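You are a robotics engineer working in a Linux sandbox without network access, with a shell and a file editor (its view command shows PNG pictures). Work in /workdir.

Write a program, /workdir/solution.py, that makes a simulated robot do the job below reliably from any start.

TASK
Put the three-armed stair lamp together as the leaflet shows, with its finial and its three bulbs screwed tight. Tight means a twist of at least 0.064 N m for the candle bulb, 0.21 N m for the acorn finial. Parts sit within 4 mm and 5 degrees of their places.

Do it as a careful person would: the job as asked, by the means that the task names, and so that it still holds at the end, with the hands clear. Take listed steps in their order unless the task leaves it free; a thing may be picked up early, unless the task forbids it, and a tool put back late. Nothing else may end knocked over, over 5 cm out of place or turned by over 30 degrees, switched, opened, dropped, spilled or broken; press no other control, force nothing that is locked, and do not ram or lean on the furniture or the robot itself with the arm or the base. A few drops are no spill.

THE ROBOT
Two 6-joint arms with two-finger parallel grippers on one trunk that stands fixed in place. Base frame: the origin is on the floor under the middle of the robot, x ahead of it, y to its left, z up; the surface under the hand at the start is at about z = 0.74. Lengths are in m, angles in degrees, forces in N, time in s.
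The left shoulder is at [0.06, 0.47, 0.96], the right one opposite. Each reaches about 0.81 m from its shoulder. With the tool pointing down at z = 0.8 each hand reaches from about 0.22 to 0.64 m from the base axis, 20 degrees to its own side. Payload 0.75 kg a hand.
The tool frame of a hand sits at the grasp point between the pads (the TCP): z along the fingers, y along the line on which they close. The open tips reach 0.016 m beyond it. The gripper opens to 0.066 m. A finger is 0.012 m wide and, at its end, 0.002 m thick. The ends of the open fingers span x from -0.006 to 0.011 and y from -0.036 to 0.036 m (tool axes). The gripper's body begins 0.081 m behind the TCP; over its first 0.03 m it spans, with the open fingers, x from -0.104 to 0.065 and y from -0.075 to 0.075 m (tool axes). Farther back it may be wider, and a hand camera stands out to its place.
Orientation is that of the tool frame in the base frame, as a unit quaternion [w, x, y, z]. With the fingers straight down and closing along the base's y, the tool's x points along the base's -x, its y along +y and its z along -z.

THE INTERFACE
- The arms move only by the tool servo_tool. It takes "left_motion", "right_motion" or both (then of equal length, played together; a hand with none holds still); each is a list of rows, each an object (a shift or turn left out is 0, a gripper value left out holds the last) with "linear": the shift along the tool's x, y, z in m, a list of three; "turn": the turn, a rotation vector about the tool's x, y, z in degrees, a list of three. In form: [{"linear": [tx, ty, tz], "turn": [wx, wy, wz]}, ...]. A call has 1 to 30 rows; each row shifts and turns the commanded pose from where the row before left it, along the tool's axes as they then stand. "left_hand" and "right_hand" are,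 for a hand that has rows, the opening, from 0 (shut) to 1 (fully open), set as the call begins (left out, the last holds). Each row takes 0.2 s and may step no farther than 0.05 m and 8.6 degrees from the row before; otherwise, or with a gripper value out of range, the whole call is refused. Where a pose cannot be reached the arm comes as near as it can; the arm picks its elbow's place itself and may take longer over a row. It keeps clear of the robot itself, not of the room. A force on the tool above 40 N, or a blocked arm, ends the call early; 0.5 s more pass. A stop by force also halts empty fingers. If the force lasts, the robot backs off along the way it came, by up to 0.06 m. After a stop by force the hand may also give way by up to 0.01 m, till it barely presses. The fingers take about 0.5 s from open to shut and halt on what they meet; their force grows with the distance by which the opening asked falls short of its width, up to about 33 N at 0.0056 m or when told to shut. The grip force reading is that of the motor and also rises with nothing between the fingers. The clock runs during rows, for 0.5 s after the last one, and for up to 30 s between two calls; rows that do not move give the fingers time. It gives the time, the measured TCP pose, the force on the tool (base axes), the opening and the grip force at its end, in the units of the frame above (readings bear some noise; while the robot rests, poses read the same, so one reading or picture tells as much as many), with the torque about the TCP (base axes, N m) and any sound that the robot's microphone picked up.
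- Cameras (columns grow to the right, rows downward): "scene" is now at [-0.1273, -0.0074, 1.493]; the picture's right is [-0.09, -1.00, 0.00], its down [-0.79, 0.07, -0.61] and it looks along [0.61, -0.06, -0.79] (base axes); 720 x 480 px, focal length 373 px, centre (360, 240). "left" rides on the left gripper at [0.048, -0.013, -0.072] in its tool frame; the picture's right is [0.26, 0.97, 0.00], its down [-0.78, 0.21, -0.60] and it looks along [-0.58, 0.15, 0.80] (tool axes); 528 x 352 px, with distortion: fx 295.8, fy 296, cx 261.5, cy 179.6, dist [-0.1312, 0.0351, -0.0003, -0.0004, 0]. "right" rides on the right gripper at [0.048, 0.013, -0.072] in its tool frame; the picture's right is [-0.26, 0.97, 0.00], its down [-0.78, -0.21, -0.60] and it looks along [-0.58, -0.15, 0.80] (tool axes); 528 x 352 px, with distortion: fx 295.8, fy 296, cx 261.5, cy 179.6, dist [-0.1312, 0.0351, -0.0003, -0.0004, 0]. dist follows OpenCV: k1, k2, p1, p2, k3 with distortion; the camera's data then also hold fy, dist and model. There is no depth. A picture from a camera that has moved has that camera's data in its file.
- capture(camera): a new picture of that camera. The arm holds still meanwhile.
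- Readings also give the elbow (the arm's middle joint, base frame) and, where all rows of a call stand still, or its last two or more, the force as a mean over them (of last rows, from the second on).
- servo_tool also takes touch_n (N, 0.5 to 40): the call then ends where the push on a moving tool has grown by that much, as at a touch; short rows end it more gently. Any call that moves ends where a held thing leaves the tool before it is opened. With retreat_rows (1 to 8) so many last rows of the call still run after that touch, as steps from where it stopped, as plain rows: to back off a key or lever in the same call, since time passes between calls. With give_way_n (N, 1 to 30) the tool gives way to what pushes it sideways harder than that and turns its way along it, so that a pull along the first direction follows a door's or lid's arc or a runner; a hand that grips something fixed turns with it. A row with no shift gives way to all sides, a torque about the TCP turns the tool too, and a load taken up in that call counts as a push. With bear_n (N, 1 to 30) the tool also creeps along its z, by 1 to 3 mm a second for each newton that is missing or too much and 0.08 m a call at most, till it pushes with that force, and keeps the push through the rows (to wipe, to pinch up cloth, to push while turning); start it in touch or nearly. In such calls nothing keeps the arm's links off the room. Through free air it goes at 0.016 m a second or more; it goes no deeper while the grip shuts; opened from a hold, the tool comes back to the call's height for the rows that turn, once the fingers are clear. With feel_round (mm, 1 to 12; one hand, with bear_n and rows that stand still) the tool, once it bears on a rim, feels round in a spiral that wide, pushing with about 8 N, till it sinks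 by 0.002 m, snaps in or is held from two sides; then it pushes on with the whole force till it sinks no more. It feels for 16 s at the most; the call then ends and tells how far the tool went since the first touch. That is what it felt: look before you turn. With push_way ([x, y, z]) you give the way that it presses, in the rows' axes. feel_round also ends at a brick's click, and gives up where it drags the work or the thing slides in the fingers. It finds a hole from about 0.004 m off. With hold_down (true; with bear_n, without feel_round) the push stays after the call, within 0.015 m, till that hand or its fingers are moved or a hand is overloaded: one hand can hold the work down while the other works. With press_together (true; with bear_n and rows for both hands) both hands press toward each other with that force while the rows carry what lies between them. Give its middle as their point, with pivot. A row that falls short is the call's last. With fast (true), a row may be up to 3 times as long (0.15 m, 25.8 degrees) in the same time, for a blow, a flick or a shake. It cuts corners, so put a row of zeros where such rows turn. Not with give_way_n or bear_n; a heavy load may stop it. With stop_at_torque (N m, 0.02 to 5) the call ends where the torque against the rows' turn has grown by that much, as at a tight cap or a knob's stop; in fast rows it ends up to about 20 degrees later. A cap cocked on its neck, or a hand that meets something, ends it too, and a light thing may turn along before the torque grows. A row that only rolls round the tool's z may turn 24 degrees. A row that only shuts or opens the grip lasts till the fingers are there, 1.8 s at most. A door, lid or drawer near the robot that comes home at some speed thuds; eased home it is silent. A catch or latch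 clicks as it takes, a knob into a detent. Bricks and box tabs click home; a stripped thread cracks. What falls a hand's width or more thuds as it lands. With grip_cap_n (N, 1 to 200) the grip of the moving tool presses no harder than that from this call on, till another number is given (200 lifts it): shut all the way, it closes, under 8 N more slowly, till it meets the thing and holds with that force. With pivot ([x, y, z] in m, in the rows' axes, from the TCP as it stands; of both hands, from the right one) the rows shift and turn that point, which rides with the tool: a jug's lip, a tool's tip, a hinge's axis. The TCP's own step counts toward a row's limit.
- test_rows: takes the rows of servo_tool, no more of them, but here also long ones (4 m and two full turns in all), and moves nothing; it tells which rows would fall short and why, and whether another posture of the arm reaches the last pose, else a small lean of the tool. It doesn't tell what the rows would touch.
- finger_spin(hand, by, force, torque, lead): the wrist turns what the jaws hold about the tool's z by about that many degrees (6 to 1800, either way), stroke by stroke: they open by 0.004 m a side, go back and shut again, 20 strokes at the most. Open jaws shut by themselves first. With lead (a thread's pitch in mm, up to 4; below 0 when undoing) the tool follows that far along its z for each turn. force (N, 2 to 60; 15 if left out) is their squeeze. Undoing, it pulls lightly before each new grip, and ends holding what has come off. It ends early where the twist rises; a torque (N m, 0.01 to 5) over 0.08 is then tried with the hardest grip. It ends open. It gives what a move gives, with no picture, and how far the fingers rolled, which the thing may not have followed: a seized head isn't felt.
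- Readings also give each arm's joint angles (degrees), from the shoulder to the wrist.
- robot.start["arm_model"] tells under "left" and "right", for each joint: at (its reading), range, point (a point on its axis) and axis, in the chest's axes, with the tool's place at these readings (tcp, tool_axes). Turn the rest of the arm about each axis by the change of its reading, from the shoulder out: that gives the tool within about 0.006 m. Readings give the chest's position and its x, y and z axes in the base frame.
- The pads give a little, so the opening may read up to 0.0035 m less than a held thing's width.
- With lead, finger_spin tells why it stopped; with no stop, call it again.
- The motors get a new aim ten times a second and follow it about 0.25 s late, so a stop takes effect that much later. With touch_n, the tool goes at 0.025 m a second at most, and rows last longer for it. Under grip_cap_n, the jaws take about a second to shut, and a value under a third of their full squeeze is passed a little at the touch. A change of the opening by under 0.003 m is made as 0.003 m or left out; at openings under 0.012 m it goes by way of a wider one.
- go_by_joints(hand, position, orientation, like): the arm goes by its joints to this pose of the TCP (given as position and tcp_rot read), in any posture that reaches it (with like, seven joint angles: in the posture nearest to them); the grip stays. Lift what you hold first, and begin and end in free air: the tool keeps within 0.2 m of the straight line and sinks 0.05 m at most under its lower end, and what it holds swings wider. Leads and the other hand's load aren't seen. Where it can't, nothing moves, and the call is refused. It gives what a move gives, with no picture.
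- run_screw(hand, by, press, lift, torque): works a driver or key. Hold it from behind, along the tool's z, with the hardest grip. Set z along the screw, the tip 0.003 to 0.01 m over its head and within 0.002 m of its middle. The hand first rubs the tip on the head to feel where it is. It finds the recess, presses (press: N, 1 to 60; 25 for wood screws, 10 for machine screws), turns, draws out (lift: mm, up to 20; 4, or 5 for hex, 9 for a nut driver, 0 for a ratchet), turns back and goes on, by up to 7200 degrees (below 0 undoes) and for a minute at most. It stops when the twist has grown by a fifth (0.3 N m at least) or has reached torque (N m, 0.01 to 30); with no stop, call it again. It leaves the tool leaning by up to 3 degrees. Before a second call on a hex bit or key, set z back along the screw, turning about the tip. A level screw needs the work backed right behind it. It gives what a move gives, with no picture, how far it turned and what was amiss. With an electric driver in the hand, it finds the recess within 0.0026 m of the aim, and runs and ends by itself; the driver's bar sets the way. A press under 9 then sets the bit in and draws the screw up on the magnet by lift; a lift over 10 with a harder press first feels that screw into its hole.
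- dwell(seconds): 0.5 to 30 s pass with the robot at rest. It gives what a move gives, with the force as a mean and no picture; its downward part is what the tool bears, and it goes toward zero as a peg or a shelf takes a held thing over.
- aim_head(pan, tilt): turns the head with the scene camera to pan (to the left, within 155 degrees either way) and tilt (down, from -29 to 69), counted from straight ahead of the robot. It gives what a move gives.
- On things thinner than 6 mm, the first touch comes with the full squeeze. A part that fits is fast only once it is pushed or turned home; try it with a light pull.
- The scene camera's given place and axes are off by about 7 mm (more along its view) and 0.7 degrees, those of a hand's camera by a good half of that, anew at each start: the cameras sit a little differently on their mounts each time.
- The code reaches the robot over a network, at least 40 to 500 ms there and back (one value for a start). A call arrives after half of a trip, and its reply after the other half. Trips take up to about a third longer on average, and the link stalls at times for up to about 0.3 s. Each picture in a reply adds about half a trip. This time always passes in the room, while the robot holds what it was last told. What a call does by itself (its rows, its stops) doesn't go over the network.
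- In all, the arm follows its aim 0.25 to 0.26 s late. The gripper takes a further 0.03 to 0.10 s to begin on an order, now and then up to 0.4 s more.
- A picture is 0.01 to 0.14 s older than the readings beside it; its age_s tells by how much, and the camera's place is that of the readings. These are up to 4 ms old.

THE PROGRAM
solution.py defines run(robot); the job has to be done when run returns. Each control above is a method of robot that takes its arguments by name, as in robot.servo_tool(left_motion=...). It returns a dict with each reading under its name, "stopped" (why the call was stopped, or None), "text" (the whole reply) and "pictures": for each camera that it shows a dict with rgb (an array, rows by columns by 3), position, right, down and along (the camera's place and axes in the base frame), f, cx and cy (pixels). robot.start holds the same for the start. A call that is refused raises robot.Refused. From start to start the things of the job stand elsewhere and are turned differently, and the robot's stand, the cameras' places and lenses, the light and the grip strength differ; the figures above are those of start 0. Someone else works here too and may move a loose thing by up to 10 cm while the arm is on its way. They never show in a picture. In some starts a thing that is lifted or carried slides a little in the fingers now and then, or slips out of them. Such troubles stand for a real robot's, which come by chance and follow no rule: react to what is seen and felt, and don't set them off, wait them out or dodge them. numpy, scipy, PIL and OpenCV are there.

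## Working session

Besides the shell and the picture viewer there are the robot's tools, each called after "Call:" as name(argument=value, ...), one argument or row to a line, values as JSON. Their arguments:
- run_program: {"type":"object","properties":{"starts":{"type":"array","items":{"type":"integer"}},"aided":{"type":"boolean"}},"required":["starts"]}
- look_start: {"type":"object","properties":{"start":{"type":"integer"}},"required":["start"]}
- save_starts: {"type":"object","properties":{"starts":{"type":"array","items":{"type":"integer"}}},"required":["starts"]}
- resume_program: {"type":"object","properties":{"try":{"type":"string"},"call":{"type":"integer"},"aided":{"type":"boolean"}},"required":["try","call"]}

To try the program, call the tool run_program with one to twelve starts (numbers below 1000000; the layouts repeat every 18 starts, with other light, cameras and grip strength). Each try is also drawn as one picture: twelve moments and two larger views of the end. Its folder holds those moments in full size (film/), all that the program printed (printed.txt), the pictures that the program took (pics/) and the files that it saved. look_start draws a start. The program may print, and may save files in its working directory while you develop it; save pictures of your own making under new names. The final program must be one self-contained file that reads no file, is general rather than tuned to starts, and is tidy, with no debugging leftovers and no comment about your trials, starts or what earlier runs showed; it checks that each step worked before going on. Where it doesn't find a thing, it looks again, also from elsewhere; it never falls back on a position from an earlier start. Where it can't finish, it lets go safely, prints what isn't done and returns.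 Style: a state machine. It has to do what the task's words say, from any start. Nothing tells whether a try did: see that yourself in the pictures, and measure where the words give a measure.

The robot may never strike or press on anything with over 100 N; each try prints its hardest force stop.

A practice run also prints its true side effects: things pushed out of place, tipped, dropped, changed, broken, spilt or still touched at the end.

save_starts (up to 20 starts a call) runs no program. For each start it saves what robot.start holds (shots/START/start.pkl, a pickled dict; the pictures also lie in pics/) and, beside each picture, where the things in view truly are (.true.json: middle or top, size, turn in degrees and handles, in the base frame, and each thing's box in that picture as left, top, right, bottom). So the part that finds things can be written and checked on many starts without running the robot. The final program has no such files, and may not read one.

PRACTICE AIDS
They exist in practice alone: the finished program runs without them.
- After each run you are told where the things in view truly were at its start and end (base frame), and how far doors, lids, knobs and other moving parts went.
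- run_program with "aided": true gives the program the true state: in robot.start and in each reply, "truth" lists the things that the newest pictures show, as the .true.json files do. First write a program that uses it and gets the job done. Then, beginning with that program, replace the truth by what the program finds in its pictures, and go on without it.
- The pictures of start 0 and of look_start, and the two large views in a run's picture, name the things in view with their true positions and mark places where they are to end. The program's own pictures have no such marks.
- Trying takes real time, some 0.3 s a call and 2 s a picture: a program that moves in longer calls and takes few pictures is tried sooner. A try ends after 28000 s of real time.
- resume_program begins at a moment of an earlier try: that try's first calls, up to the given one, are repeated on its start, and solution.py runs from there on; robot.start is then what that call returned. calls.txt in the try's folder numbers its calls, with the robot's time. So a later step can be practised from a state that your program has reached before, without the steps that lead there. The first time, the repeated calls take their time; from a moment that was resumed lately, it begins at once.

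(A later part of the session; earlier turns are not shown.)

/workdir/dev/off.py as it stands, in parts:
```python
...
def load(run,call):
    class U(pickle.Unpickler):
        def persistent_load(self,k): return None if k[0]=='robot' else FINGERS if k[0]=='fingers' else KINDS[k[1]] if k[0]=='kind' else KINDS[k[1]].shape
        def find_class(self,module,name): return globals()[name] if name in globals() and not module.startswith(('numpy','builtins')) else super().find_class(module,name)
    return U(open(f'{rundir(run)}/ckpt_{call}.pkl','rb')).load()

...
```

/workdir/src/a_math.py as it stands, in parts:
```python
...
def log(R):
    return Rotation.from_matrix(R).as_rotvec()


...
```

```bash
cd /workdir; cat src/i_find.py; cat src/h_world.py
```

```text
# ---------------------------------------------------------------- finding things

class Search:
    """Finds things in one view by trying their rests all over the table."""

    def __init__(self, world, view, but=()):
        self.world, self.view = world, view
        self.evidence = view.share - np.float32(0.45)
        self.evidence[..., WHITE] *= np.clip((view.signal[..., 0] - 0.45) / 0.3, 0.1, 1)  # a shade is dark inside
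        self.evidence[(view.robot_depth < 9) | ~world.table_in(view)] = 0
        self.evidence[[0, -1]] = self.evidence[:, [0, -1]] = 0
        for thing in world.known(but):
            self.explain(thing)

    def explain(self, thing):
        """What a known thing covers speaks for no other; only holders and the leaflet leave room before them."""
        kind = thing.kind
        covered = np.any([self.view.covered_by(apply(thing.T, piece), 4 if kind.name == 'leaflet' else 1)[0]
                          for piece in kind.shape.pieces], 0)
        if kind.material == WOOD:
            self.evidence[covered, BRASS] -= 0.6 * np.maximum(self.evidence[covered, WOOD], 0)
        self.evidence[covered, slice(None) if kind.is_part else kind.material] = -0.05

    def colour_score(self, kind, poses, offsets=np.zeros((1, 3))):
        """For each pose and each shift of it, how well the colours under the shape suit it."""
        points = apply(poses, kind.probes)[:, None] + offsets[:, None]
        return self.evidence[(*self.view.cells(self.view.pixels(points)), kind.probe_material)] @ kind.probe_weight

    def guesses(self, kind, centre, radius, count):
        """The poses, unlike each other, that suit the colours best."""
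        step = np.clip(kind.shape.radius / 16, 2.5 * MM, 8 * MM)
        grid = np.mgrid[0.15:0.9:step, -0.8:0.8:step, 0:1].reshape(3, -1).T
        in_reach = np.hypot(grid[:, 0] - shoulder(1)[0], np.abs(grid[:, 1]) - shoulder(1)[1]) < 0.76
        grid = grid[(np.linalg.norm(grid[:, :2] - centre[:2], axis=1) < radius) & (in_reach | (not kind.is_part))]
        promising = cv2.dilate(np.ascontiguousarray(self.evidence[..., kind.material]), np.ones((3, 3))) > 0.05
        poses, scores = [], []
        for rest in kind.rests:
            mark = apply(rest, kind.mark)
            heights = (10 * MM, 40 * MM, 70 * MM) if kind.name == 'shade' else (mark[2],)
            spots = grid[np.any([promising[self.view.cells(self.view.pixels(grid + (TABLE_Z + z) * UP))]
                                 for z in heights], 0)]
            for yaw in kind.yaws(rest) if len(spots) else ():
                T = shift(z=TABLE_Z) @ rz(yaw) @ shift(*-mark[:2]) @ rest
                score = self.colour_score(kind, T[None], spots)[0]
                for k in np.argsort(-score)[:200]:
                    poses.append(moved(T, spots[k]))
                    scores.append(score[k] + 0.1 * (len(kind.yaws(rest)) == 1))
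        if not poses:
            return []
        poses, scores, chosen = np.array(poses), np.array(scores), []
        ends = kind.shape.radius * np.vstack([np.zeros(3), np.eye(3)[2 if kind.is_round else 0:]])
        ends = apply(poses, kind.shape.centre + ends)
        while len(chosen) < count and scores.max() > 0.03:
            best = np.argmax(scores)
            chosen.append(poses[best])
            scores[np.linalg.norm(ends - ends[best], axis=2).max(1) < min(0.6 * kind.shape.radius, 0.025)] = -1
        return chosen

    def quality(self, kind, fit):
        """How well a fit is borne out by edges, by the colours inside it and by those around it; at most about 1."""
        if fit is None or fit.edges < Fit.LEAST_EDGES:
            return 0.0
        inside = self.colour_score(kind, fit.T[None])[0, 0]
        contrast = fit.contour.outline_score(fit.T, np.zeros((1, 6)), 2)[0]
        return 0.5 * fit.support + min(0.6 * inside, 3 * inside - 0.2) + 0.3 * contrast - 0.003 * fit.surprise

    def fit(self, thing, T, propped=False):
        """The quality and the fit for a thing that rests near a pose, on the table or, less surely, on a holder."""
        kind, world, into, J = thing.kind, self.world, adjoint(inv(T)), self.view.camera.jacobian()
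        error = kind.rest_error(kind.yaw_step / DEG / 2, 3, propped)
        root = into @ adjoint(shift(*apply(T, kind.shape.centre))) * error
        spread = root @ root.T + into @ J @ world.belief.P @ J.T @ into.T
        others = world.in_front_of(self.view, thing, T)
        fit = best_fit(self.view, kind.shape, T, spread, others, kind.is_round, world.rng)
        if fit:
            fit.propped = propped
        return self.quality(kind, fit) - 0.05 * propped, fit

    def on_top(self, kind, T):
        """If a pose reaches into a holder, the one nearer to the camera that lies on top of it; else None."""
        holders = [(thing.shape, thing.T) for thing in self.world.known() if thing.kind.material == WOOD]
        ray = self.view.T[:3, 3] - apply(T, kind.shape.centre)
        poses = np.array([moved(T, lift * ray / ray[2]) for lift in np.arange(0, 40, 3) * MM])
        points = apply(poses, kind.shape.skin[:250])
        first = np.argmax(self.world.gaps(points, np.zeros(points.shape[1]), holders, 5 * MM) > -3 * MM)
        return poses[first] if first and kind.is_round else None

    def best(self, thing, centre=np.zeros(2), radius=9.0, count=8):
        """The quality and the fit of the likeliest pose for a thing."""
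        kind, world = thing.kind, self.world
        likely = [T for T in [thing.T] + [place.T for place in free_places(world, thing)]
                  if norm(T[:2, 3] - centre[:2]) < radius and T[2, 3] > TABLE_Z - 5 * MM]
        mirages = [spot for name, spot in world.mirages if name == kind.name and self.view.camera is world.eye]
        guesses = self.guesses(kind, centre, radius, count)
        trials = [(T, False) for T in guesses + likely] + [(self.on_top(kind, T), True) for T in guesses]
        fits = [self.fit(thing, T, propped) for T, propped in trials
                if T is not None and all(norm(apply(T, kind.shape.centre) - spot) > 0.025 for spot in mirages)]
        return max(fits, key=lambda pair: pair[0], default=(0.0, None))

    def revise(self, thing):
        """Adopts another way of lying for a thing if this view clearly speaks for it; tells whether it did."""
        kept, (quality, fit) = self.fit(thing, thing.T)[0], self.best(thing, thing.middle, 0.04, 5)
        say('revise', thing.kind.name, kept, quality, fit and fit.T[:3, 2] @ thing.T[:3, 2])
        if quality < max(kept + 0.08, 0.55) or fit.T[:3, 2] @ thing.T[:3, 2] > 0.9:
            return False
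        self.adopt(thing, fit)
        return True

    def has_sunk(self, thing):
        """Adopts the place in the lamp over which a part stood, if it is seen there; tells whether it did."""
        for place in free_places(self.world, thing):
            if place.in_lamp and norm(place.error(thing)[:2]) < 25 * MM and place.error(thing)[2] > -15 * MM:
                thing.seat = place
                thing.take_seat(shift(z=thing.kind.thread / 2))
                thing.loosen(0, thing.kind.thread / MM / 2 * UP, thing.T)
                return bool(self.world.measure(self.view, thing, True))
        return False

    def find(self, thing, least, centre=np.zeros(2), radius=9.0):
        """Adopts the likeliest pose for a thing, if its quality is at least so high."""
        quality, fit = self.best(thing, centre, radius)
        say('find', thing.kind.name, self.world.things.index(thing), quality, fit and fit.propped, fit and apply(fit.T, thing.shape.centre) / MM)
        if quality > least:
            self.adopt(thing, fit)
        return thing.known

    def adopt(self, thing, fit):
        """Takes it that a thing lies as fitted; a foot keeps its turn as far as the fit leaves that open."""
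        before = thing.T
        thing.put(fit.guess)
        error = thing.kind.rest_error(20, 20, fit.propped)
        thing.loosen(error[:3] / DEG, error[3:] / MM, thing.level_frame)
        thing.known, thing.checked, thing.done, thing.misses, thing.seat = True, False, False, 0, None
        self.world.learn(self.view, thing, fit)
        if thing.kind.name == 'foot':
            thing.local = min((thing.local @ T for T in SLOTS), key=lambda T: gap(T, before)[1])
            if any(cover.in_lamp for cover in self.world.all('cover')):
                thing.put(pose(before[:3, :3], thing.T[:3, 3]))
                thing.loosen(4 * UP, 3 - 2 * UP, thing.T)
        self.explain(thing)


# ---------------------------------------------------------------- the robot among the things

class Head:
    """The scene camera's pose as the robot gives it."""

    def __init__(self, picture):
        self.T = from_picture(picture)

    @staticmethod
    def jacobian():
        return np.zeros((6, Belief.SIZE))


class World:
    """All that is known about the robot and the table, kept up to date from pictures."""

    SEEN = 0.5

    def __init__(self, robot):
        self.robot, self.belief, self.rng = robot, Belief(), np.random.default_rng(0)
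        self.kinds, self.open_fingers = catalogue(), Shape(finger_solids())
        self.free_room = Shape([Lathe([(0, 0), (160, 0), (160, 150), (0, 150)], BRASS)], 8 * MM)
        self.hands = [Hand(self.belief, self.call, robot.start, name) for name in ('left', 'right')]
        self.head = Head(robot.start['pictures']['scene'])
        self.eye = Body(self.belief, np.eye(4), self.head)
        self.eye.loosen(0.6, (5, 5, 9), self.eye.T)
        self.things = [Thing(self.belief, kind) for kind in self.kinds.values() for _ in range(kind.count)]
        self.table_colours, self.table_sides, self.mirages = {}, None, []
        self.reserved, self.to_come = [], []

    def call(self, tool, **arguments):
        try:
            reply = getattr(self.robot, tool)(**arguments)
        except self.robot.Refused as refusal:
            raise Refusal(f'{tool} was refused: {refusal}') from None
        if 'left_position' in reply:
            for hand in self.hands:
                hand.read(reply)
        return reply

    def all(self, name):
        return [thing for thing in self.things if thing.kind.name == name]

    def known(self, but=()):
        return [thing for thing in self.things if thing.known and thing not in but]

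    def on_table(self, points):
        """How far each point (x, y) lies inside the table's edge."""
        return -(points @ self.table_sides[:, :2].T + self.table_sides[:, 2]).max(-1)

    # -- looking

    def find_table(self, view):
        """Takes the table's outline from the green that a view from the head shows."""
        green = cv2.morphologyEx((view.share[..., GREEN] > 0.6).astype(np.uint8), cv2.MORPH_OPEN, np.ones((5, 5)))
        _, patches, sizes, _ = cv2.connectedComponentsWithStats(green)
        pixels = np.argwhere(patches == 1 + np.argmax(sizes[1:, cv2.CC_STAT_AREA]))[:, ::-1]
        outline = cv2.convexHull(pixels.astype(np.int32))[:, 0]
        self.table_sides = ConvexHull(view.on_level(outline, TABLE_Z)[:, :2]).equations

    def table_in(self, view):
        """The pixels of a view that look down on the table, well inside its edge."""
        pixels = np.mgrid[0:view.width:4, 0:view.height:4].T
        inside = self.on_table(view.on_level(pixels, TABLE_Z)[..., :2]) > 15 * MM
        return cv2.resize(inside.astype(np.uint8), (view.width, view.height), interpolation=cv2.INTER_NEAREST) > 0

    def picture(self, hand=None):
        """A new view from a hand's camera, or from the head."""
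        name, camera = (hand.name, hand.camera) if hand else ('scene', self.eye)
        picture = self.call('capture', camera=name)['pictures'][name]
        if hand:
            hand.read_picture(picture)
        else:
            self.head.T = from_picture(picture)
        colour = table_colour(picture['rgb'])
        if colour is not None or name not in self.table_colours:
            self.table_colours[name] = np.array([137.0, 150.0, 124.0]) if colour is None else colour
        view = View(picture, camera.T, self.table_colours[name])
        view.camera = camera
        return view

    def mask_robot(self, view):
        view.robot_depth[:] = 9
        for hand in self.hands:
            if view.camera is not hand.camera:
                for centre, radius in zip(*hand.balls()):
                    view.hide_behind(centre + CUBE * (0.85 * radius + 4 * MM), 1)
                continue
            depths = np.arange(16, -65, -4)
            sections = [[(x, y + hand.opening / MM / 2, z) for x in s[:2] for y in s[2:]]
                        for z, s in zip(depths, map(finger_section, depths))]
            for mirror in (1, -1):
                for piece in zip(sections, sections[1:]):
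                    view.hide_behind(apply(hand.T, np.vstack(piece) * (MM, mirror * MM, MM)), 3)

    def find_fingers(self, hand, view):
        """Measures how the camera sits on the hand, from the open fingers in its picture."""
        relation = hand.fingers.against(hand.camera)
        spread = relation @ self.belief.P @ relation.T
        fit = best_fit(view, self.open_fingers, hand.T, spread, [], False, self.rng)
        if fit is None or fit.support < 0.4:
            return False
        self.belief.update(fit.rows @ relation, fit.values, fit.noise())
        view.T = hand.camera.T
        return True

    def in_front_of(self, view, thing, T):
        """The known things that may hide parts of a thing at pose T."""
        eye, middle = view.T[:3, 3], apply(T, thing.shape.centre)
        way, found = unit(middle - eye), []
        for other in self.known(but=[thing]):
            to = other.middle - eye
            if norm(to - way * np.clip(to @ way, 0, norm(middle - eye))) < other.shape.radius + thing.shape.radius:
                found.append((other.shape, other.T))
        return found

    def measure(self, view, thing, thorough):
        """Fits a thing near where it is believed to be, and learns from that.

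        Gives True if it is there, False if it is not, and None if this view cannot tell.
        """
        relation, others = thing.against(view.camera), self.in_front_of(view, thing, thing.T)
        spread, fit, play, merit = relation @ self.belief.P @ relation.T, None, None, -1
        pockets_filled = thing.kind.name == 'foot' and all(arm.in_lamp for arm in self.all('arm'))
        looks_round = thing.kind.is_round or pockets_filled
        for k, wider in enumerate(thing.plays()[:3 if thorough else 1]):
            tried = best_fit(view, thing.shape, thing.T, spread + wider, others, looks_round, self.rng)
            if tried is None:
                return None
            if tried.support * min(1, tried.edges / max((fit or tried).edges, 1) + 0.2) - 0.025 * k > merit:
                fit, play, merit = tried, wider, tried.support - 0.025 * k
        note_fit(self, view, thing, fit)
        if fit.support < self.SEEN or fit.edges < 20:
            return False if fit.support < 0.35 and fit.edges >= 30 else None
        if self.belief.surprise(fit.rows @ relation, fit.values, fit.noise()) > 25:
            if fit.support < 0.6:
                return None
            self.belief.P[thing.slot, thing.slot] += play + np.outer(fit.step, fit.step)
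        self.learn(view, thing, fit)
        return True

    def learn(self, view, thing, fit):
        self.belief.update(fit.rows @ thing.against(view.camera), fit.values, fit.noise())
        view.T = view.camera.T
        if thing.kind.name == 'foot' and not any(arm.in_lamp or arm.grip is not None for arm in self.all('arm')):
            turn, margin = pocket_turn(view, thing.T)
            if abs(turn) > 5 * DEG and margin > 0.03:
                say('pockets turned', turn / DEG, margin)
                thing.local = thing.local @ rz(turn)
                thing.loosen(3 * UP, 0, thing.T)

    def look(self, hand=None, first=()):
        """Takes a picture and measures all that it shows; gives the view, with the outcome for each thing."""
        view = self.picture(hand)
        self.mask_robot(view)
        sizes = {}
        for thing in self.known():
            middle = apply(inv(view.T), thing.middle)
            size = view.focal[0] * thing.shape.radius / norm(middle)
            outside = np.abs(view.project(middle) - view.middle) - view.middle
            if middle[2] > 0 and outside.max() < size and (hand is None or norm(middle) < 0.45 or thing in first):
                sizes[thing] = size
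        view.outcome = {}
        order = sorted(sizes, key=lambda t: (t.kind.name == 'leaflet', t.parent is not None, t in first, -sizes[t]))
        for thing in order:
            view.outcome[thing] = seen = self.measure(view, thing, thing in first)
            if seen is not None:
                thing.misses = 0 if seen else thing.misses + 1
        return view

    # -- keeping clear

    @staticmethod
    def gaps(centres, radii, obstacles, limit):
        """For each set of balls, its least distance from the obstacles (shape, pose), up to limit."""
        least = np.full(len(centres), limit)
        for shape, T in obstacles:
            offset = centres - apply(T, shape.centre)
            near = np.einsum('kni,kni->kn', offset, offset) < (shape.radius + radii + limit) ** 2
            sets, balls = np.nonzero(near)
            if len(sets):
                np.minimum.at(least, sets, shape.distance(apply(inv(T), centres[sets, balls])) - radii[balls])
        return least

    def obstacles(self, but=()):
        return [(thing.shape, thing.T) for thing in self.known(but)]

    def clearance(self, hand, q, opening, obstacles, limit=30 * MM, others=True, floor=TABLE_Z):
        """For each posture, how far the hand and arm stay from the table, the obstacles and the rest of the robot."""
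        frames, gripper = hand.frames(q), gripper_balls(opening)
        limb = limb_balls(frames)
        centres = np.concatenate([apply(frames[-1], gripper[:, :3]), limb], 1)
        radii = np.r_[gripper[:, 3], LIMB_RADII]
        padded = radii + np.where(radii > 16 * MM, 4 * MM, 0)
        lowest = (centres[..., 2] - 2 * padded + radii).min(1)
        least = np.minimum(self.gaps(centres, padded, obstacles, limit), lowest - floor)
        bench = np.maximum(centres[:, :len(gripper), 0] - 0.195, centres[:, :len(gripper), 2] - 0.84)
        least = np.minimum(least, (bench - padded[:len(gripper)]).min(1))
        body = centres[:, :len(BODY_BALLS) - 3, None]
        own = np.linalg.norm(body - limb[:, None], axis=3) - BODY_BALLS[:-3, 3, None] - (LIMB_RADII - 10 * MM)
        least = np.minimum(least, np.where(own.min((1, 2)) < 0, -1, 1))
        if others:
            there, sizes = self.other(hand).balls()
            big, large = radii > 10 * MM, sizes > 10 * MM
            apart = np.linalg.norm(centres[:, big, None] - there[large], axis=3) - radii[big, None] - sizes[large]
            least = np.minimum(least, apart.min((1, 2)) - 40 * MM)
        return least

    def load_clearance(self, thing, poses, obstacles, limit=30 * MM):
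        points = apply(poses, thing.shape.skin[:250])
        least = self.gaps(points, np.zeros(points.shape[1]), obstacles, limit)
        return np.minimum(least, points[..., 2].min(1) - TABLE_Z)

    def other(self, hand):
        return self.hands[1 - self.hands.index(hand)]

    # -- travelling

    @property
    def safe_level(self):
        """The height to keep above: while the place of a part is in doubt, it may stand anywhere."""
        return TABLE_Z + 65 * MM * any(thing.kind.is_part and not thing.checked for thing in self.things)

    def room_at(self, hand, q):
        """How far the hand and its load stay from all else; a load also keeps in from the table's edge."""
        obstacles = self.obstacles(but=[hand.load])
        room = self.clearance(hand, q, hand.opening, obstacles, floor=self.safe_level)
        if hand.load:
            poses = hand.frames(q)[-1] @ hand.load.local
            inside = self.on_table(apply(poses, hand.load.shape.centre[None])[:, 0, :2])
            room = np.min([room, self.load_clearance(hand.load, poses, obstacles), 0.3 * inside], 0)
        return room

    def route(self, hand, goal, margin):
        """Postures that lead to the goal by straight moves of the joints, clear of everything and as low as may be."""
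        def between(a, b):
            return np.linspace(a, b, 2 + int(np.abs((b - a) * (0.6, 0.6, 0.5, 0.25, 0.25, 0.12)).sum() / (12 * MM)))

        def free(a, b):
            q = between(a, b)
            tips = hand.frames(q)[-1][:, :3, 3]
            away = np.linalg.norm(tips[:, None] - tips[[0, -1]], axis=2)
            need = np.minimum(margin, (self.room_at(hand, q[[0, -1]]) - 3 * MM + 0.2 * away).min(1))
            return all((self.room_at(hand, q[k::3]) >= need[k::3]).all() for k in range(min(3, len(q))))

        def raised(q, height):
            for inward in (0, 0.3, 0.7):
                T = hand.frames(q)[-1]
                back = unit((shoulder(hand.side) - T[:3, 3]) * (1, 1, 0))
                higher = hand.posture_near(moved(T, height * (UP + inward * back)), q)
                if within_limits(higher):
                    return higher
            return q

        def exits(q):
            """The posture itself and those straight above it that can be reached from it, by height."""
            found, least = {0: q}, min(self.room_at(hand, q[None])[0], margin) - 3 * MM
            for height in (0.03, 0.06, 0.1, 0.15, 0.22):
                room = self.room_at(hand, between(q, raised(q, height)))
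                if room.min() >= least and room[-1] > margin / 2:
                    found[height] = raised(q, height)
            return found

        if free(hand.q, goal):
            return [goal]
        ups, downs = exits(hand.q), exits(goal)
        for up, down in sorted(((up, down) for up in ups for down in downs), key=lambda pair: sum(pair) + max(pair)):
            a, b = ups[up], downs[down]
            over = raised((a + b) / 2, 0.06)
            for stops in [[a, b]] + [[a, over, b]] * bool(self.room_at(hand, over[None])[0] > margin):
                if all(free(p, q) for p, q in zip(stops, stops[1:])):
                    return stops[not up:] + [goal] * bool(down)
        trees = [[[hand.q] * bool(up) + [a] for up, a in ups.items()],
                 [[goal] * bool(down) + [b] for down, b in downs.items()]]
        for _ in range(150):
            base = raised(hand.q + self.rng.uniform() * (goal - hand.q), self.rng.uniform(0.02, 0.25))
            q = np.clip(base + self.rng.normal(0, (12, 8, 8, 12, 12, 30)) * DEG, JOINT_LOW, JOINT_HIGH)
            if self.room_at(hand, q[None])[0] < margin:
                continue
            joined = []
            for tree in trees:
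                nearest = sorted(tree, key=lambda branch: norm(branch[-1] - q))[:2]
                joined.append(next((branch + [q] for branch in nearest if free(branch[-1], q)), None))
                tree += [joined[-1]] if joined[-1] else []
            if all(joined):
                return joined[0][1:] + joined[1][-2::-1]
        return None

    def travel(self, hand, goal):
        """Takes a hand through free air to a posture."""
        stops = self.route(hand, goal, 22 * MM) or self.route(hand, goal, 10 * MM)
        if stops is None:
            raise Trouble(f'no free way for the {hand.name} hand')
        for before, stop in zip([hand.q] + stops, stops):
            legs = int(np.ceil(np.abs((stop - before) * (1, 1, 1, 0.5, 0.7, 0.3)).max() / (40 * DEG)))
            for leg in range(1, legs + 1):
                q = before + (stop - before) * leg / legs
                if leg == legs or abs(q[4]) > 8 * DEG:
                    hand.jump(q)

    def park(self, hand):
        """Takes a hand out of the other's way and out of the head's view."""
        if np.abs(hand.q - PARKED).max() > 8 * DEG:
            self.travel(hand, PARKED)

    def viewpoints(self, hand, point, but=()):
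        """Postures from which a hand's camera has a point in view between its fingers, as (cost, hand, posture)."""
        yaw, pitch, distance = np.meshgrid(np.arange(0, 360, 22.5) * DEG, np.array([-15, 0, 15, 30, 45]) * DEG,
                                           (0.19, 0.24, 0.3))
        tools, distance = tool_facing(yaw.ravel(), pitch.ravel()), distance.ravel()
        cameras = tools @ hand.camera.local
        sight = cameras[:, :3, :3] @ unit((0.03 * hand.side, -0.17, 1))
        eyes = point - distance[:, None] * sight
        tools[:, :3, 3] = eyes - cameras[:, :3, 3]
        q = hand.postures(tools)[:, 0]
        cost = 0.3 * strain(q) + 25 * distance + (np.arccos(-sight[:, 2]) / (15 * DEG) - 2.2) ** 2
        cost += 0.2 * np.abs(q - hand.q).sum(1)
        live = np.flatnonzero(np.isfinite(cost))
        room = self.clearance(hand, q[live], FULL_OPENING, self.obstacles(), others=False, floor=self.safe_level)
        live = live[room > 25 * MM]
        for shape, T in self.obstacles(but):
            into = inv(T)
            cost[live] += 5 * shape.blocks(np.tile(apply(into, point), (len(live), 1)), apply(into, eyes[live]), 0.01)
        return [(cost[k], hand, q[k]) for k in live]

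    def go_and_see(self, point, but=(), vary=0):
        """Takes the camera that is best placed for it to a view of a point; gives its hand, or None."""
        views = [view for hand in self.hands for view in self.viewpoints(hand, point, but)]
        views.sort(key=lambda view: view[0] + self.rng.uniform(0, 2 * min(vary, 3)))
        for _, hand, q in views[:4]:
            self.park(self.other(hand))
            if self.route(hand, q, 22 * MM):
                self.travel(hand, q)
                if hand.opening < FULL_OPENING - 4 * MM:
                    hand.set_opening(FULL_OPENING)
                return hand
        return None
```

```bash
cd /workdir; rm -f tmp/a.png; python3 dev/ov.py 034_start127 "range(168,218)" 3 1; python3 - <<'E'
import pickle,numpy as np
L=pickle.load(open('runs/034_start127/log.pkl','rb'))
for i,c in enumerate(L['calls'][160:218],161):
    if c[0]=='capture':
        print(i,[(t['name'][5:],np.round(t['centre'],4).tolist(),t['yaw'],t['tilt']) for t in c[2]['truth'] if t['name'] in('lamp foot','lamp arm') and t['centre'][1]<0.2])
E
```

```text
['169 left', '171 left', '180 left', '182 left', '193 left', '198 left', '199 scene', '202 left', '204 left', '216 left']
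161 [('foot', [0.347, 0.057, 0.834], -86.0, 0)]
169 [('foot', [0.347, 0.057, 0.834], -86.0, 0), ('arm', [0.301, 0.119, 0.856], 123.0, 10)]
171 [('foot', [0.347, 0.057, 0.834], -86.0, 0), ('arm', [0.309, 0.12, 0.856], 122.0, 9)]
180 [('foot', [0.347, 0.057, 0.834], -86.0, 0), ('arm', [0.304, 0.119, 0.844], 121.0, 16)]
182 [('foot', [0.347, 0.057, 0.834], -86.0, 0), ('arm', [0.31, 0.118, 0.848], 122.0, 18)]
193 [('foot', [0.348, 0.055, 0.834], -86.0, 0), ('arm', [0.311, 0.109, 0.803], 124.0, 45)]
198 [('foot', [0.348, 0.055, 0.834], -86.0, 0), ('arm', [0.311, 0.108, 0.795], 123.0, 65)]
199 [('foot', [0.348, 0.055, 0.834], -86.0, 0), ('arm', [0.311, 0.108, 0.795], 123.0, 65)]
202 [('foot', [0.348, 0.055, 0.834], -86.0, 0), ('arm', [0.311, 0.108, 0.795], 123.0, 65)]
204 [('foot', [0.348, 0.055, 0.834], -86.0, 0), ('arm', [0.311, 0.108, 0.795], 123.0, 65)]
216 [('foot', [0.348, 0.055, 0.834], -86.0, 0), ('arm', [0.307, 0.117, 0.795], 124.0, 64)]
218 [('foot', [0.348, 0.055, 0.834], -86.0, 0), ('arm', [0.307, 0.117, 0.795], 124.0, 64)]
```

View /workdir/tmp/a.png

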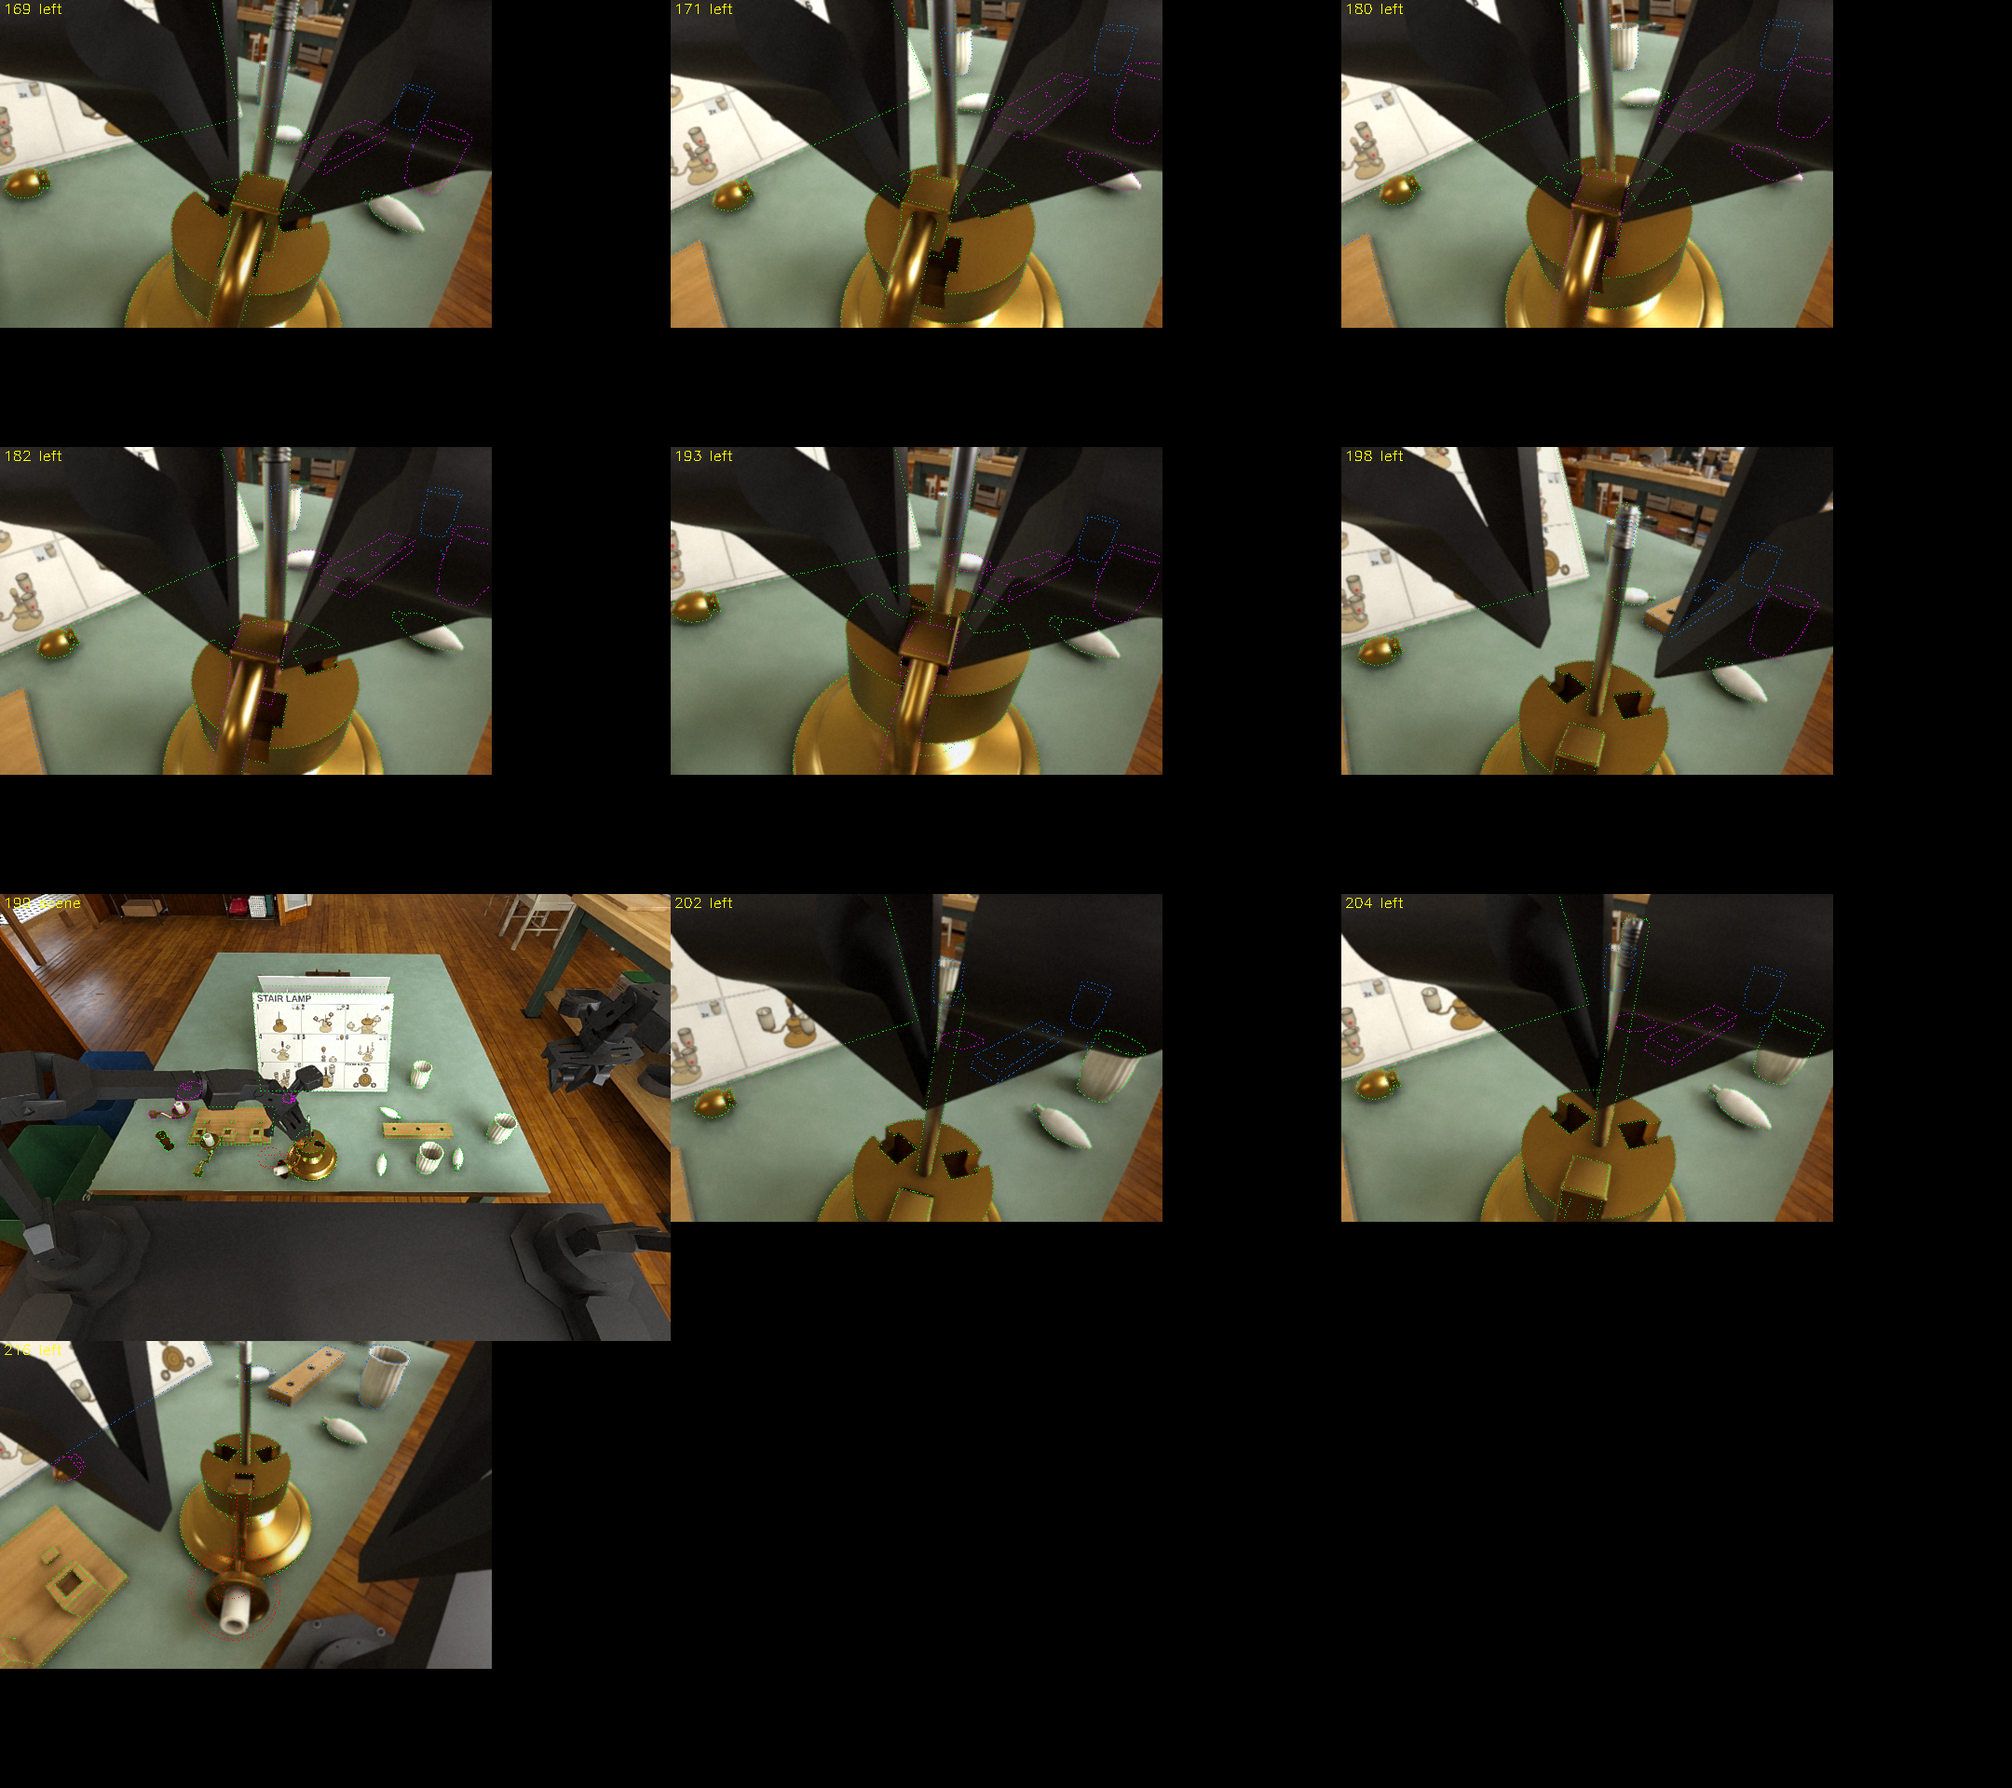

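```bash
cd /workdir; sed -n '/^class Thing/,$p' src/f_belief.py; sed -n '/^class Kind/,$p' src/d_parts.py; sed -n 1,35p dev/aid.py
```

```text
class Thing(Body):
    """A part of the lamp, a holder or the leaflet."""

    def __init__(self, belief, kind):
        super().__init__(belief, np.eye(4))
        self.kind, self.shape = kind, kind.shape
        self.known = self.checked = self.done = False
        self.misses = self.troubles = self.turns = 0
        self.seat = self.grip = None

    @property
    def place(self):
        return Place(self.local, self.parent, self.seat.depth if self.seat else 0.0, gate=0.0)

    @property
    def in_lamp(self):
        return self.known and self.seat is not None and self.seat.in_lamp

    @property
    def is_loose(self):
        return self.kind.is_part and self.kind.name != 'foot' and not self.in_lamp

    @property
    def may_lie_otherwise(self):
        """Whether it is a small part on the table, whose ends and rests look alike from some sides."""
        return self.seat is None and self.kind.name in ('finial', 'column', 'bulb')

    @property
    def doubtful(self):
        """Whether it needs a close look: a part that has had none, or a thing that pictures keep missing."""
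        return (self.kind.is_part and not self.checked) or (self.misses >= 3 and not self.in_lamp)

    @property
    def spins_idly(self):
        """Whether a screwed part has been given far more turns than its thread has."""
        return (self.turns - 2.5) * self.kind.lead * MM > 1.5 * self.kind.thread

    @property
    def held_firmly(self):
        """Whether it is a lamp arm held by the flats of its block, where it can sink but not turn."""
        return self.grip is not None and self.grip[0] < -60 * MM

    def take_seat(self, off=np.eye(4)):
        """Takes it that the thing stands in its seat, or just this far off it."""
        self.put(self.seat.local @ off, self.seat.parent)
        self.loosen(0.5, 0.5, self.T)

    def plays(self):
        """Covariances of ever larger moves that it may have made unnoticed."""
        if self.held_firmly:
            return [self.covariance(0, size * UP, self.T) for size in (0.5, 2, 5)]
        if self.grip is not None:
            frame = pose(self.parent.T[:3, :3], apply(self.T, self.grip))
            return [self.covariance(size * np.array([0.4, 1, 0.4]), size * np.array([0.4, 0.1, 0.4]), frame)
                    for size in (2, 6, 15)]
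        if self.kind.name in ('foot', 'arm holder', 'bulb holder'):
            return [self.covariance(1.5 * size * UP, size * (1 - UP), self.level_frame) for size in (1, 4)]
        if self.done:
            swings = [self.covariance(size * UP, 0, self.parent.T) for size in (2, 5) if self.kind.name == 'arm']
            return [self.covariance(0.5, 0.5, self.level_frame) + swing for swing in [0] + swings]
        return [self.covariance(degrees, millimetres, self.level_frame)
                for degrees, millimetres in ((1, 1), (np.array([3, 3, 6]), 4))]

    @property
    def middle(self):
        return apply(self.T, self.shape.centre)

    @property
    def level_frame(self):
        return shift(*self.middle)
class Kind:
    """A sort of thing: its shape, the ways in which it rests, and the grasps that suit it.

    Each hold gives a height on the thing's axis, how far beyond the TCP that point lies, the width there (all mm),
    and the least and greatest tilt of the hand from the axis (degrees). An arm can also be held by its block,
    even askew, for the pads then turn it square.
    A screwed part needs a torque, and sinks by its thread, a lead for each turn.
    """

    def __init__(self, name, solids, count, grid=1.0, ups=(UP,), holds=(), squeeze=200, is_round=True,
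                 torque=0.0, lead=0.0, thread=0.0, roughness=0.15):
        self.name, self.count, self.is_round, self.squeeze = name, count, is_round, squeeze
        self.torque, self.lead, self.thread = torque, lead, thread * MM
        self.shape = Shape(solids, grid * MM, roughness * MM)
        self.material = np.bincount(self.shape.material).argmax()
        self.rests = [resting(self.shape, up) for up in ups]
        self.is_part = bool(holds)
        self.choose_probes()
        self.yaw_step = np.clip(10 * MM / self.shape.radius, 4 * DEG, 20 * DEG)
        rows = [(0, 0, height, 0, 0, depth, width, 11, pitch, yaw, 0) for height, depth, width, least, most in holds
                for pitch in np.arange(-135, 136, 7.5) if least <= abs(pitch) <= most
                for yaw in np.arange(YAWS) * 360 / YAWS]
        if name == 'arm':
            rows += [(-88.1, 0, -34.5, 3.2, 0, 14, 15.6, leeway, pitch, 180 * (pitch > 0), skew)
                     for leeway, skew in ((11, 0), (5, 0), (6, 6), (6, -6))
                     for pitch in (5, 10, 15, 20, 25, -25, -30, -35)]
        rows = np.reshape(rows, (-1, 11)) * np.r_[[MM] * 8, [DEG] * 3]
        self.points, self.width, self.leeway, self.pitch, self.yaw, self.skew = rows[:, :3], *rows[:, 6:].T
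        self.squared = np.arange(len(rows))
        for row in np.flatnonzero(self.skew):
            self.squared[row] = np.flatnonzero((self.pitch == self.pitch[row]) & (self.skew == 0))[-1]
        self.opening = np.minimum(self.width + 2 * self.leeway, FULL_OPENING)
        self.grasps = rx(self.skew) @ tool_facing(self.yaw, self.pitch)
        self.grasps[:, :3, 3] = self.points - np.einsum('nij,nj->ni', self.grasps[:, :3, :3], rows[:, 3:6])

    def choose_probes(self):
        """Points whose colours tell of the thing; one of them, the mark, is tried first."""
        coloured = np.flatnonzero(self.shape.skin_material != STEEL)[:120]
        around = self.shape.skin[coloured, None] + np.mgrid[-2:3, -2:3, -2:3].reshape(3, -1).T * MM
        self.probes = around[np.arange(len(around)), np.argmin(self.shape.distance(around), 1)]
        self.probe_material = self.shape.skin_material[coloured]
        self.probe_weight = np.full(len(coloured), 1 / len(coloured))
        self.mark = self.probes[np.argmin(np.linalg.norm(self.probes - self.shape.centre, axis=1))]
        if self.name in ('arm', 'shade'):
            self.mark = np.array([-88, 0, -35] if self.name == 'arm' else [0, 0, 40]) * MM
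        if self.name == 'leaflet':
            border = [(y, 0.0) for y in np.linspace(-0.2, 0.2, 14)]
            border += [(y, z) for y in (-0.21, 0.21) for z in np.linspace(0.02, 0.24, 8)]
            sheet = np.array([(0.568 * z, y, z) for y, z in border])
            inward = unit(np.array([(0.568 * (z == 0), -y * (z > 0), z == 0) for y, z in border]))
            self.probes = np.vstack([sheet + k * MM * inward for k in (6, 14, -6, -14)])
            self.probe_material, self.probe_weight = WHITE, np.repeat([1, 1, -1, -1], len(sheet)) / len(self.probes)
            self.mark = self.probes.mean(0)

    def yaws(self, rest):
        """The turns about the upright in which a rest looks different."""
        if self.is_round and lean(rest) < 1 * DEG:
            return [0.0]
        least, most = {'leaflet': (-32, 33), 'foot': (0, 120), 'bulb holder': (0, 180)}.get(self.name, (0, 360))
        return np.arange(least * DEG, most * DEG, self.yaw_step)

    def rest_error(self, degrees, millimetres, propped):
        """Turns and shifts by which a thing may differ from a rest, given those in the table's plane."""
        tilt, height = {'arm': (8, 6), 'bulb': (2, 1), 'finial': (8, 1), 'leaflet': (1, 1)}.get(self.name, (0.15, 0.2))
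        if propped:
            tilt, height, millimetres = 10, 6, millimetres + 3
        return np.r_[np.array([tilt, tilt, degrees]) * DEG, np.array([millimetres, millimetres, height]) * MM]

    def stable_rests(self):
        """The rests in which a thing of this kind can be left on the table."""
        return self.rests[{'finial': slice(2), 'shade': slice(2), 'arm': slice(1, 3)}.get(self.name, slice(1))]


def catalogue():
    side, nearly_side = (-1, 0, 0), (-1, 0, 0.07)
    fallen = [(x, sign * y, z) for x, y, z in ((0.04, 0.82, 0.57), (0.2, 0.98, 0), (0.21, 0.77, -0.6))
              for sign in (1, -1)]
    kinds = [
        Kind('leaflet', leaflet_solids(), 1, grid=6, is_round=False, roughness=3),
        Kind('arm holder', arm_holder_solids(), 1, grid=2, is_round=False),
        Kind('bulb holder', bulb_holder_solids(), 1, grid=2, is_round=False),
        Kind('foot', foot_solids(), 1, grid=1.5, holds=[(104, 8, 7.6, 30, 60)], is_round=False),
        Kind('shade', shade_solids(), 3, ups=(UP, nearly_side), holds=[(66, 4, 58, 0, 45), (45, 4, 58, 30, 135)],
             squeeze=16, roughness=0.8),
        Kind('arm', arm_solids(), 3, ups=(UP, *fallen), holds=[(-10, 7, 21.2, 0, 75)], is_round=False),
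        Kind('cover', cover_solids(), 1, holds=[(23, 9.5, 25, 0, 45)]),
        Kind('bulb', bulb_solids(), 3, ups=(nearly_side,), holds=[(36, 9, 27, 0, 135)], squeeze=16,
             torque=0.064, lead=2.54, thread=7.6),
        Kind('column', column_solids(), 1, ups=(UP, side), holds=[(48, 2, 27, 0, 30), (34, 9, 25, 30, 135)]),
        Kind('finial', finial_solids(), 1, ups=(side, UP, (-0.84, 0, -0.54)), holds=[(18, 9, 28.6, 0, 135)],
             torque=0.21, lead=1.25, thread=8.0)]
    return {kind.name: kind for kind in kinds}


# ---- development aids
NAMES = {'lamp foot': 'foot', 'lamp arm': 'arm', 'fluted shade': 'shade', 'hub cover': 'cover', 'turned column': 'column',
         'candle bulb': 'bulb', 'acorn finial': 'finial', 'bulb holder': 'bulb holder', 'arm holder': 'arm holder',
         'leaflet': 'leaflet'}
NOTES = []


def say(*words):
    NOTES.append(('say', len(REC.calls), ' '.join(str(np.round(w, 2)) if isinstance(w, (float, np.ndarray)) else str(w) for w in words)))


def note_fit(self, view, thing, fit):
    if fit is not None:
        J = thing.against(view.camera)
        c = adjoint(inv(thing.level_frame) @ thing.T)
        NOTES.append(('fit', len(REC.calls), self.things.index(thing), thing.kind.name, fit.support, fit.edges, c @ fit.step,
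                      np.sqrt(np.diag(c @ J @ self.belief.P @ J.T @ c.T)), inv(view.T) @ fit.T))


_look = World.look


def _look_noted(self, hand=None, first=()):
    view = _look(self, hand, first)
    NOTES.append(('look', len(REC.calls), hand.name if hand else 'scene', view.T.copy(),
                  [(i, t.kind.name, t.T.copy(), view.outcome.get(t, '-')) for i, t in enumerate(self.things) if t.known],
                  [(h.T.copy(), h.opening, h.offset.value.copy()) for h in self.hands]))
    return view


World.look = _look_noted
```

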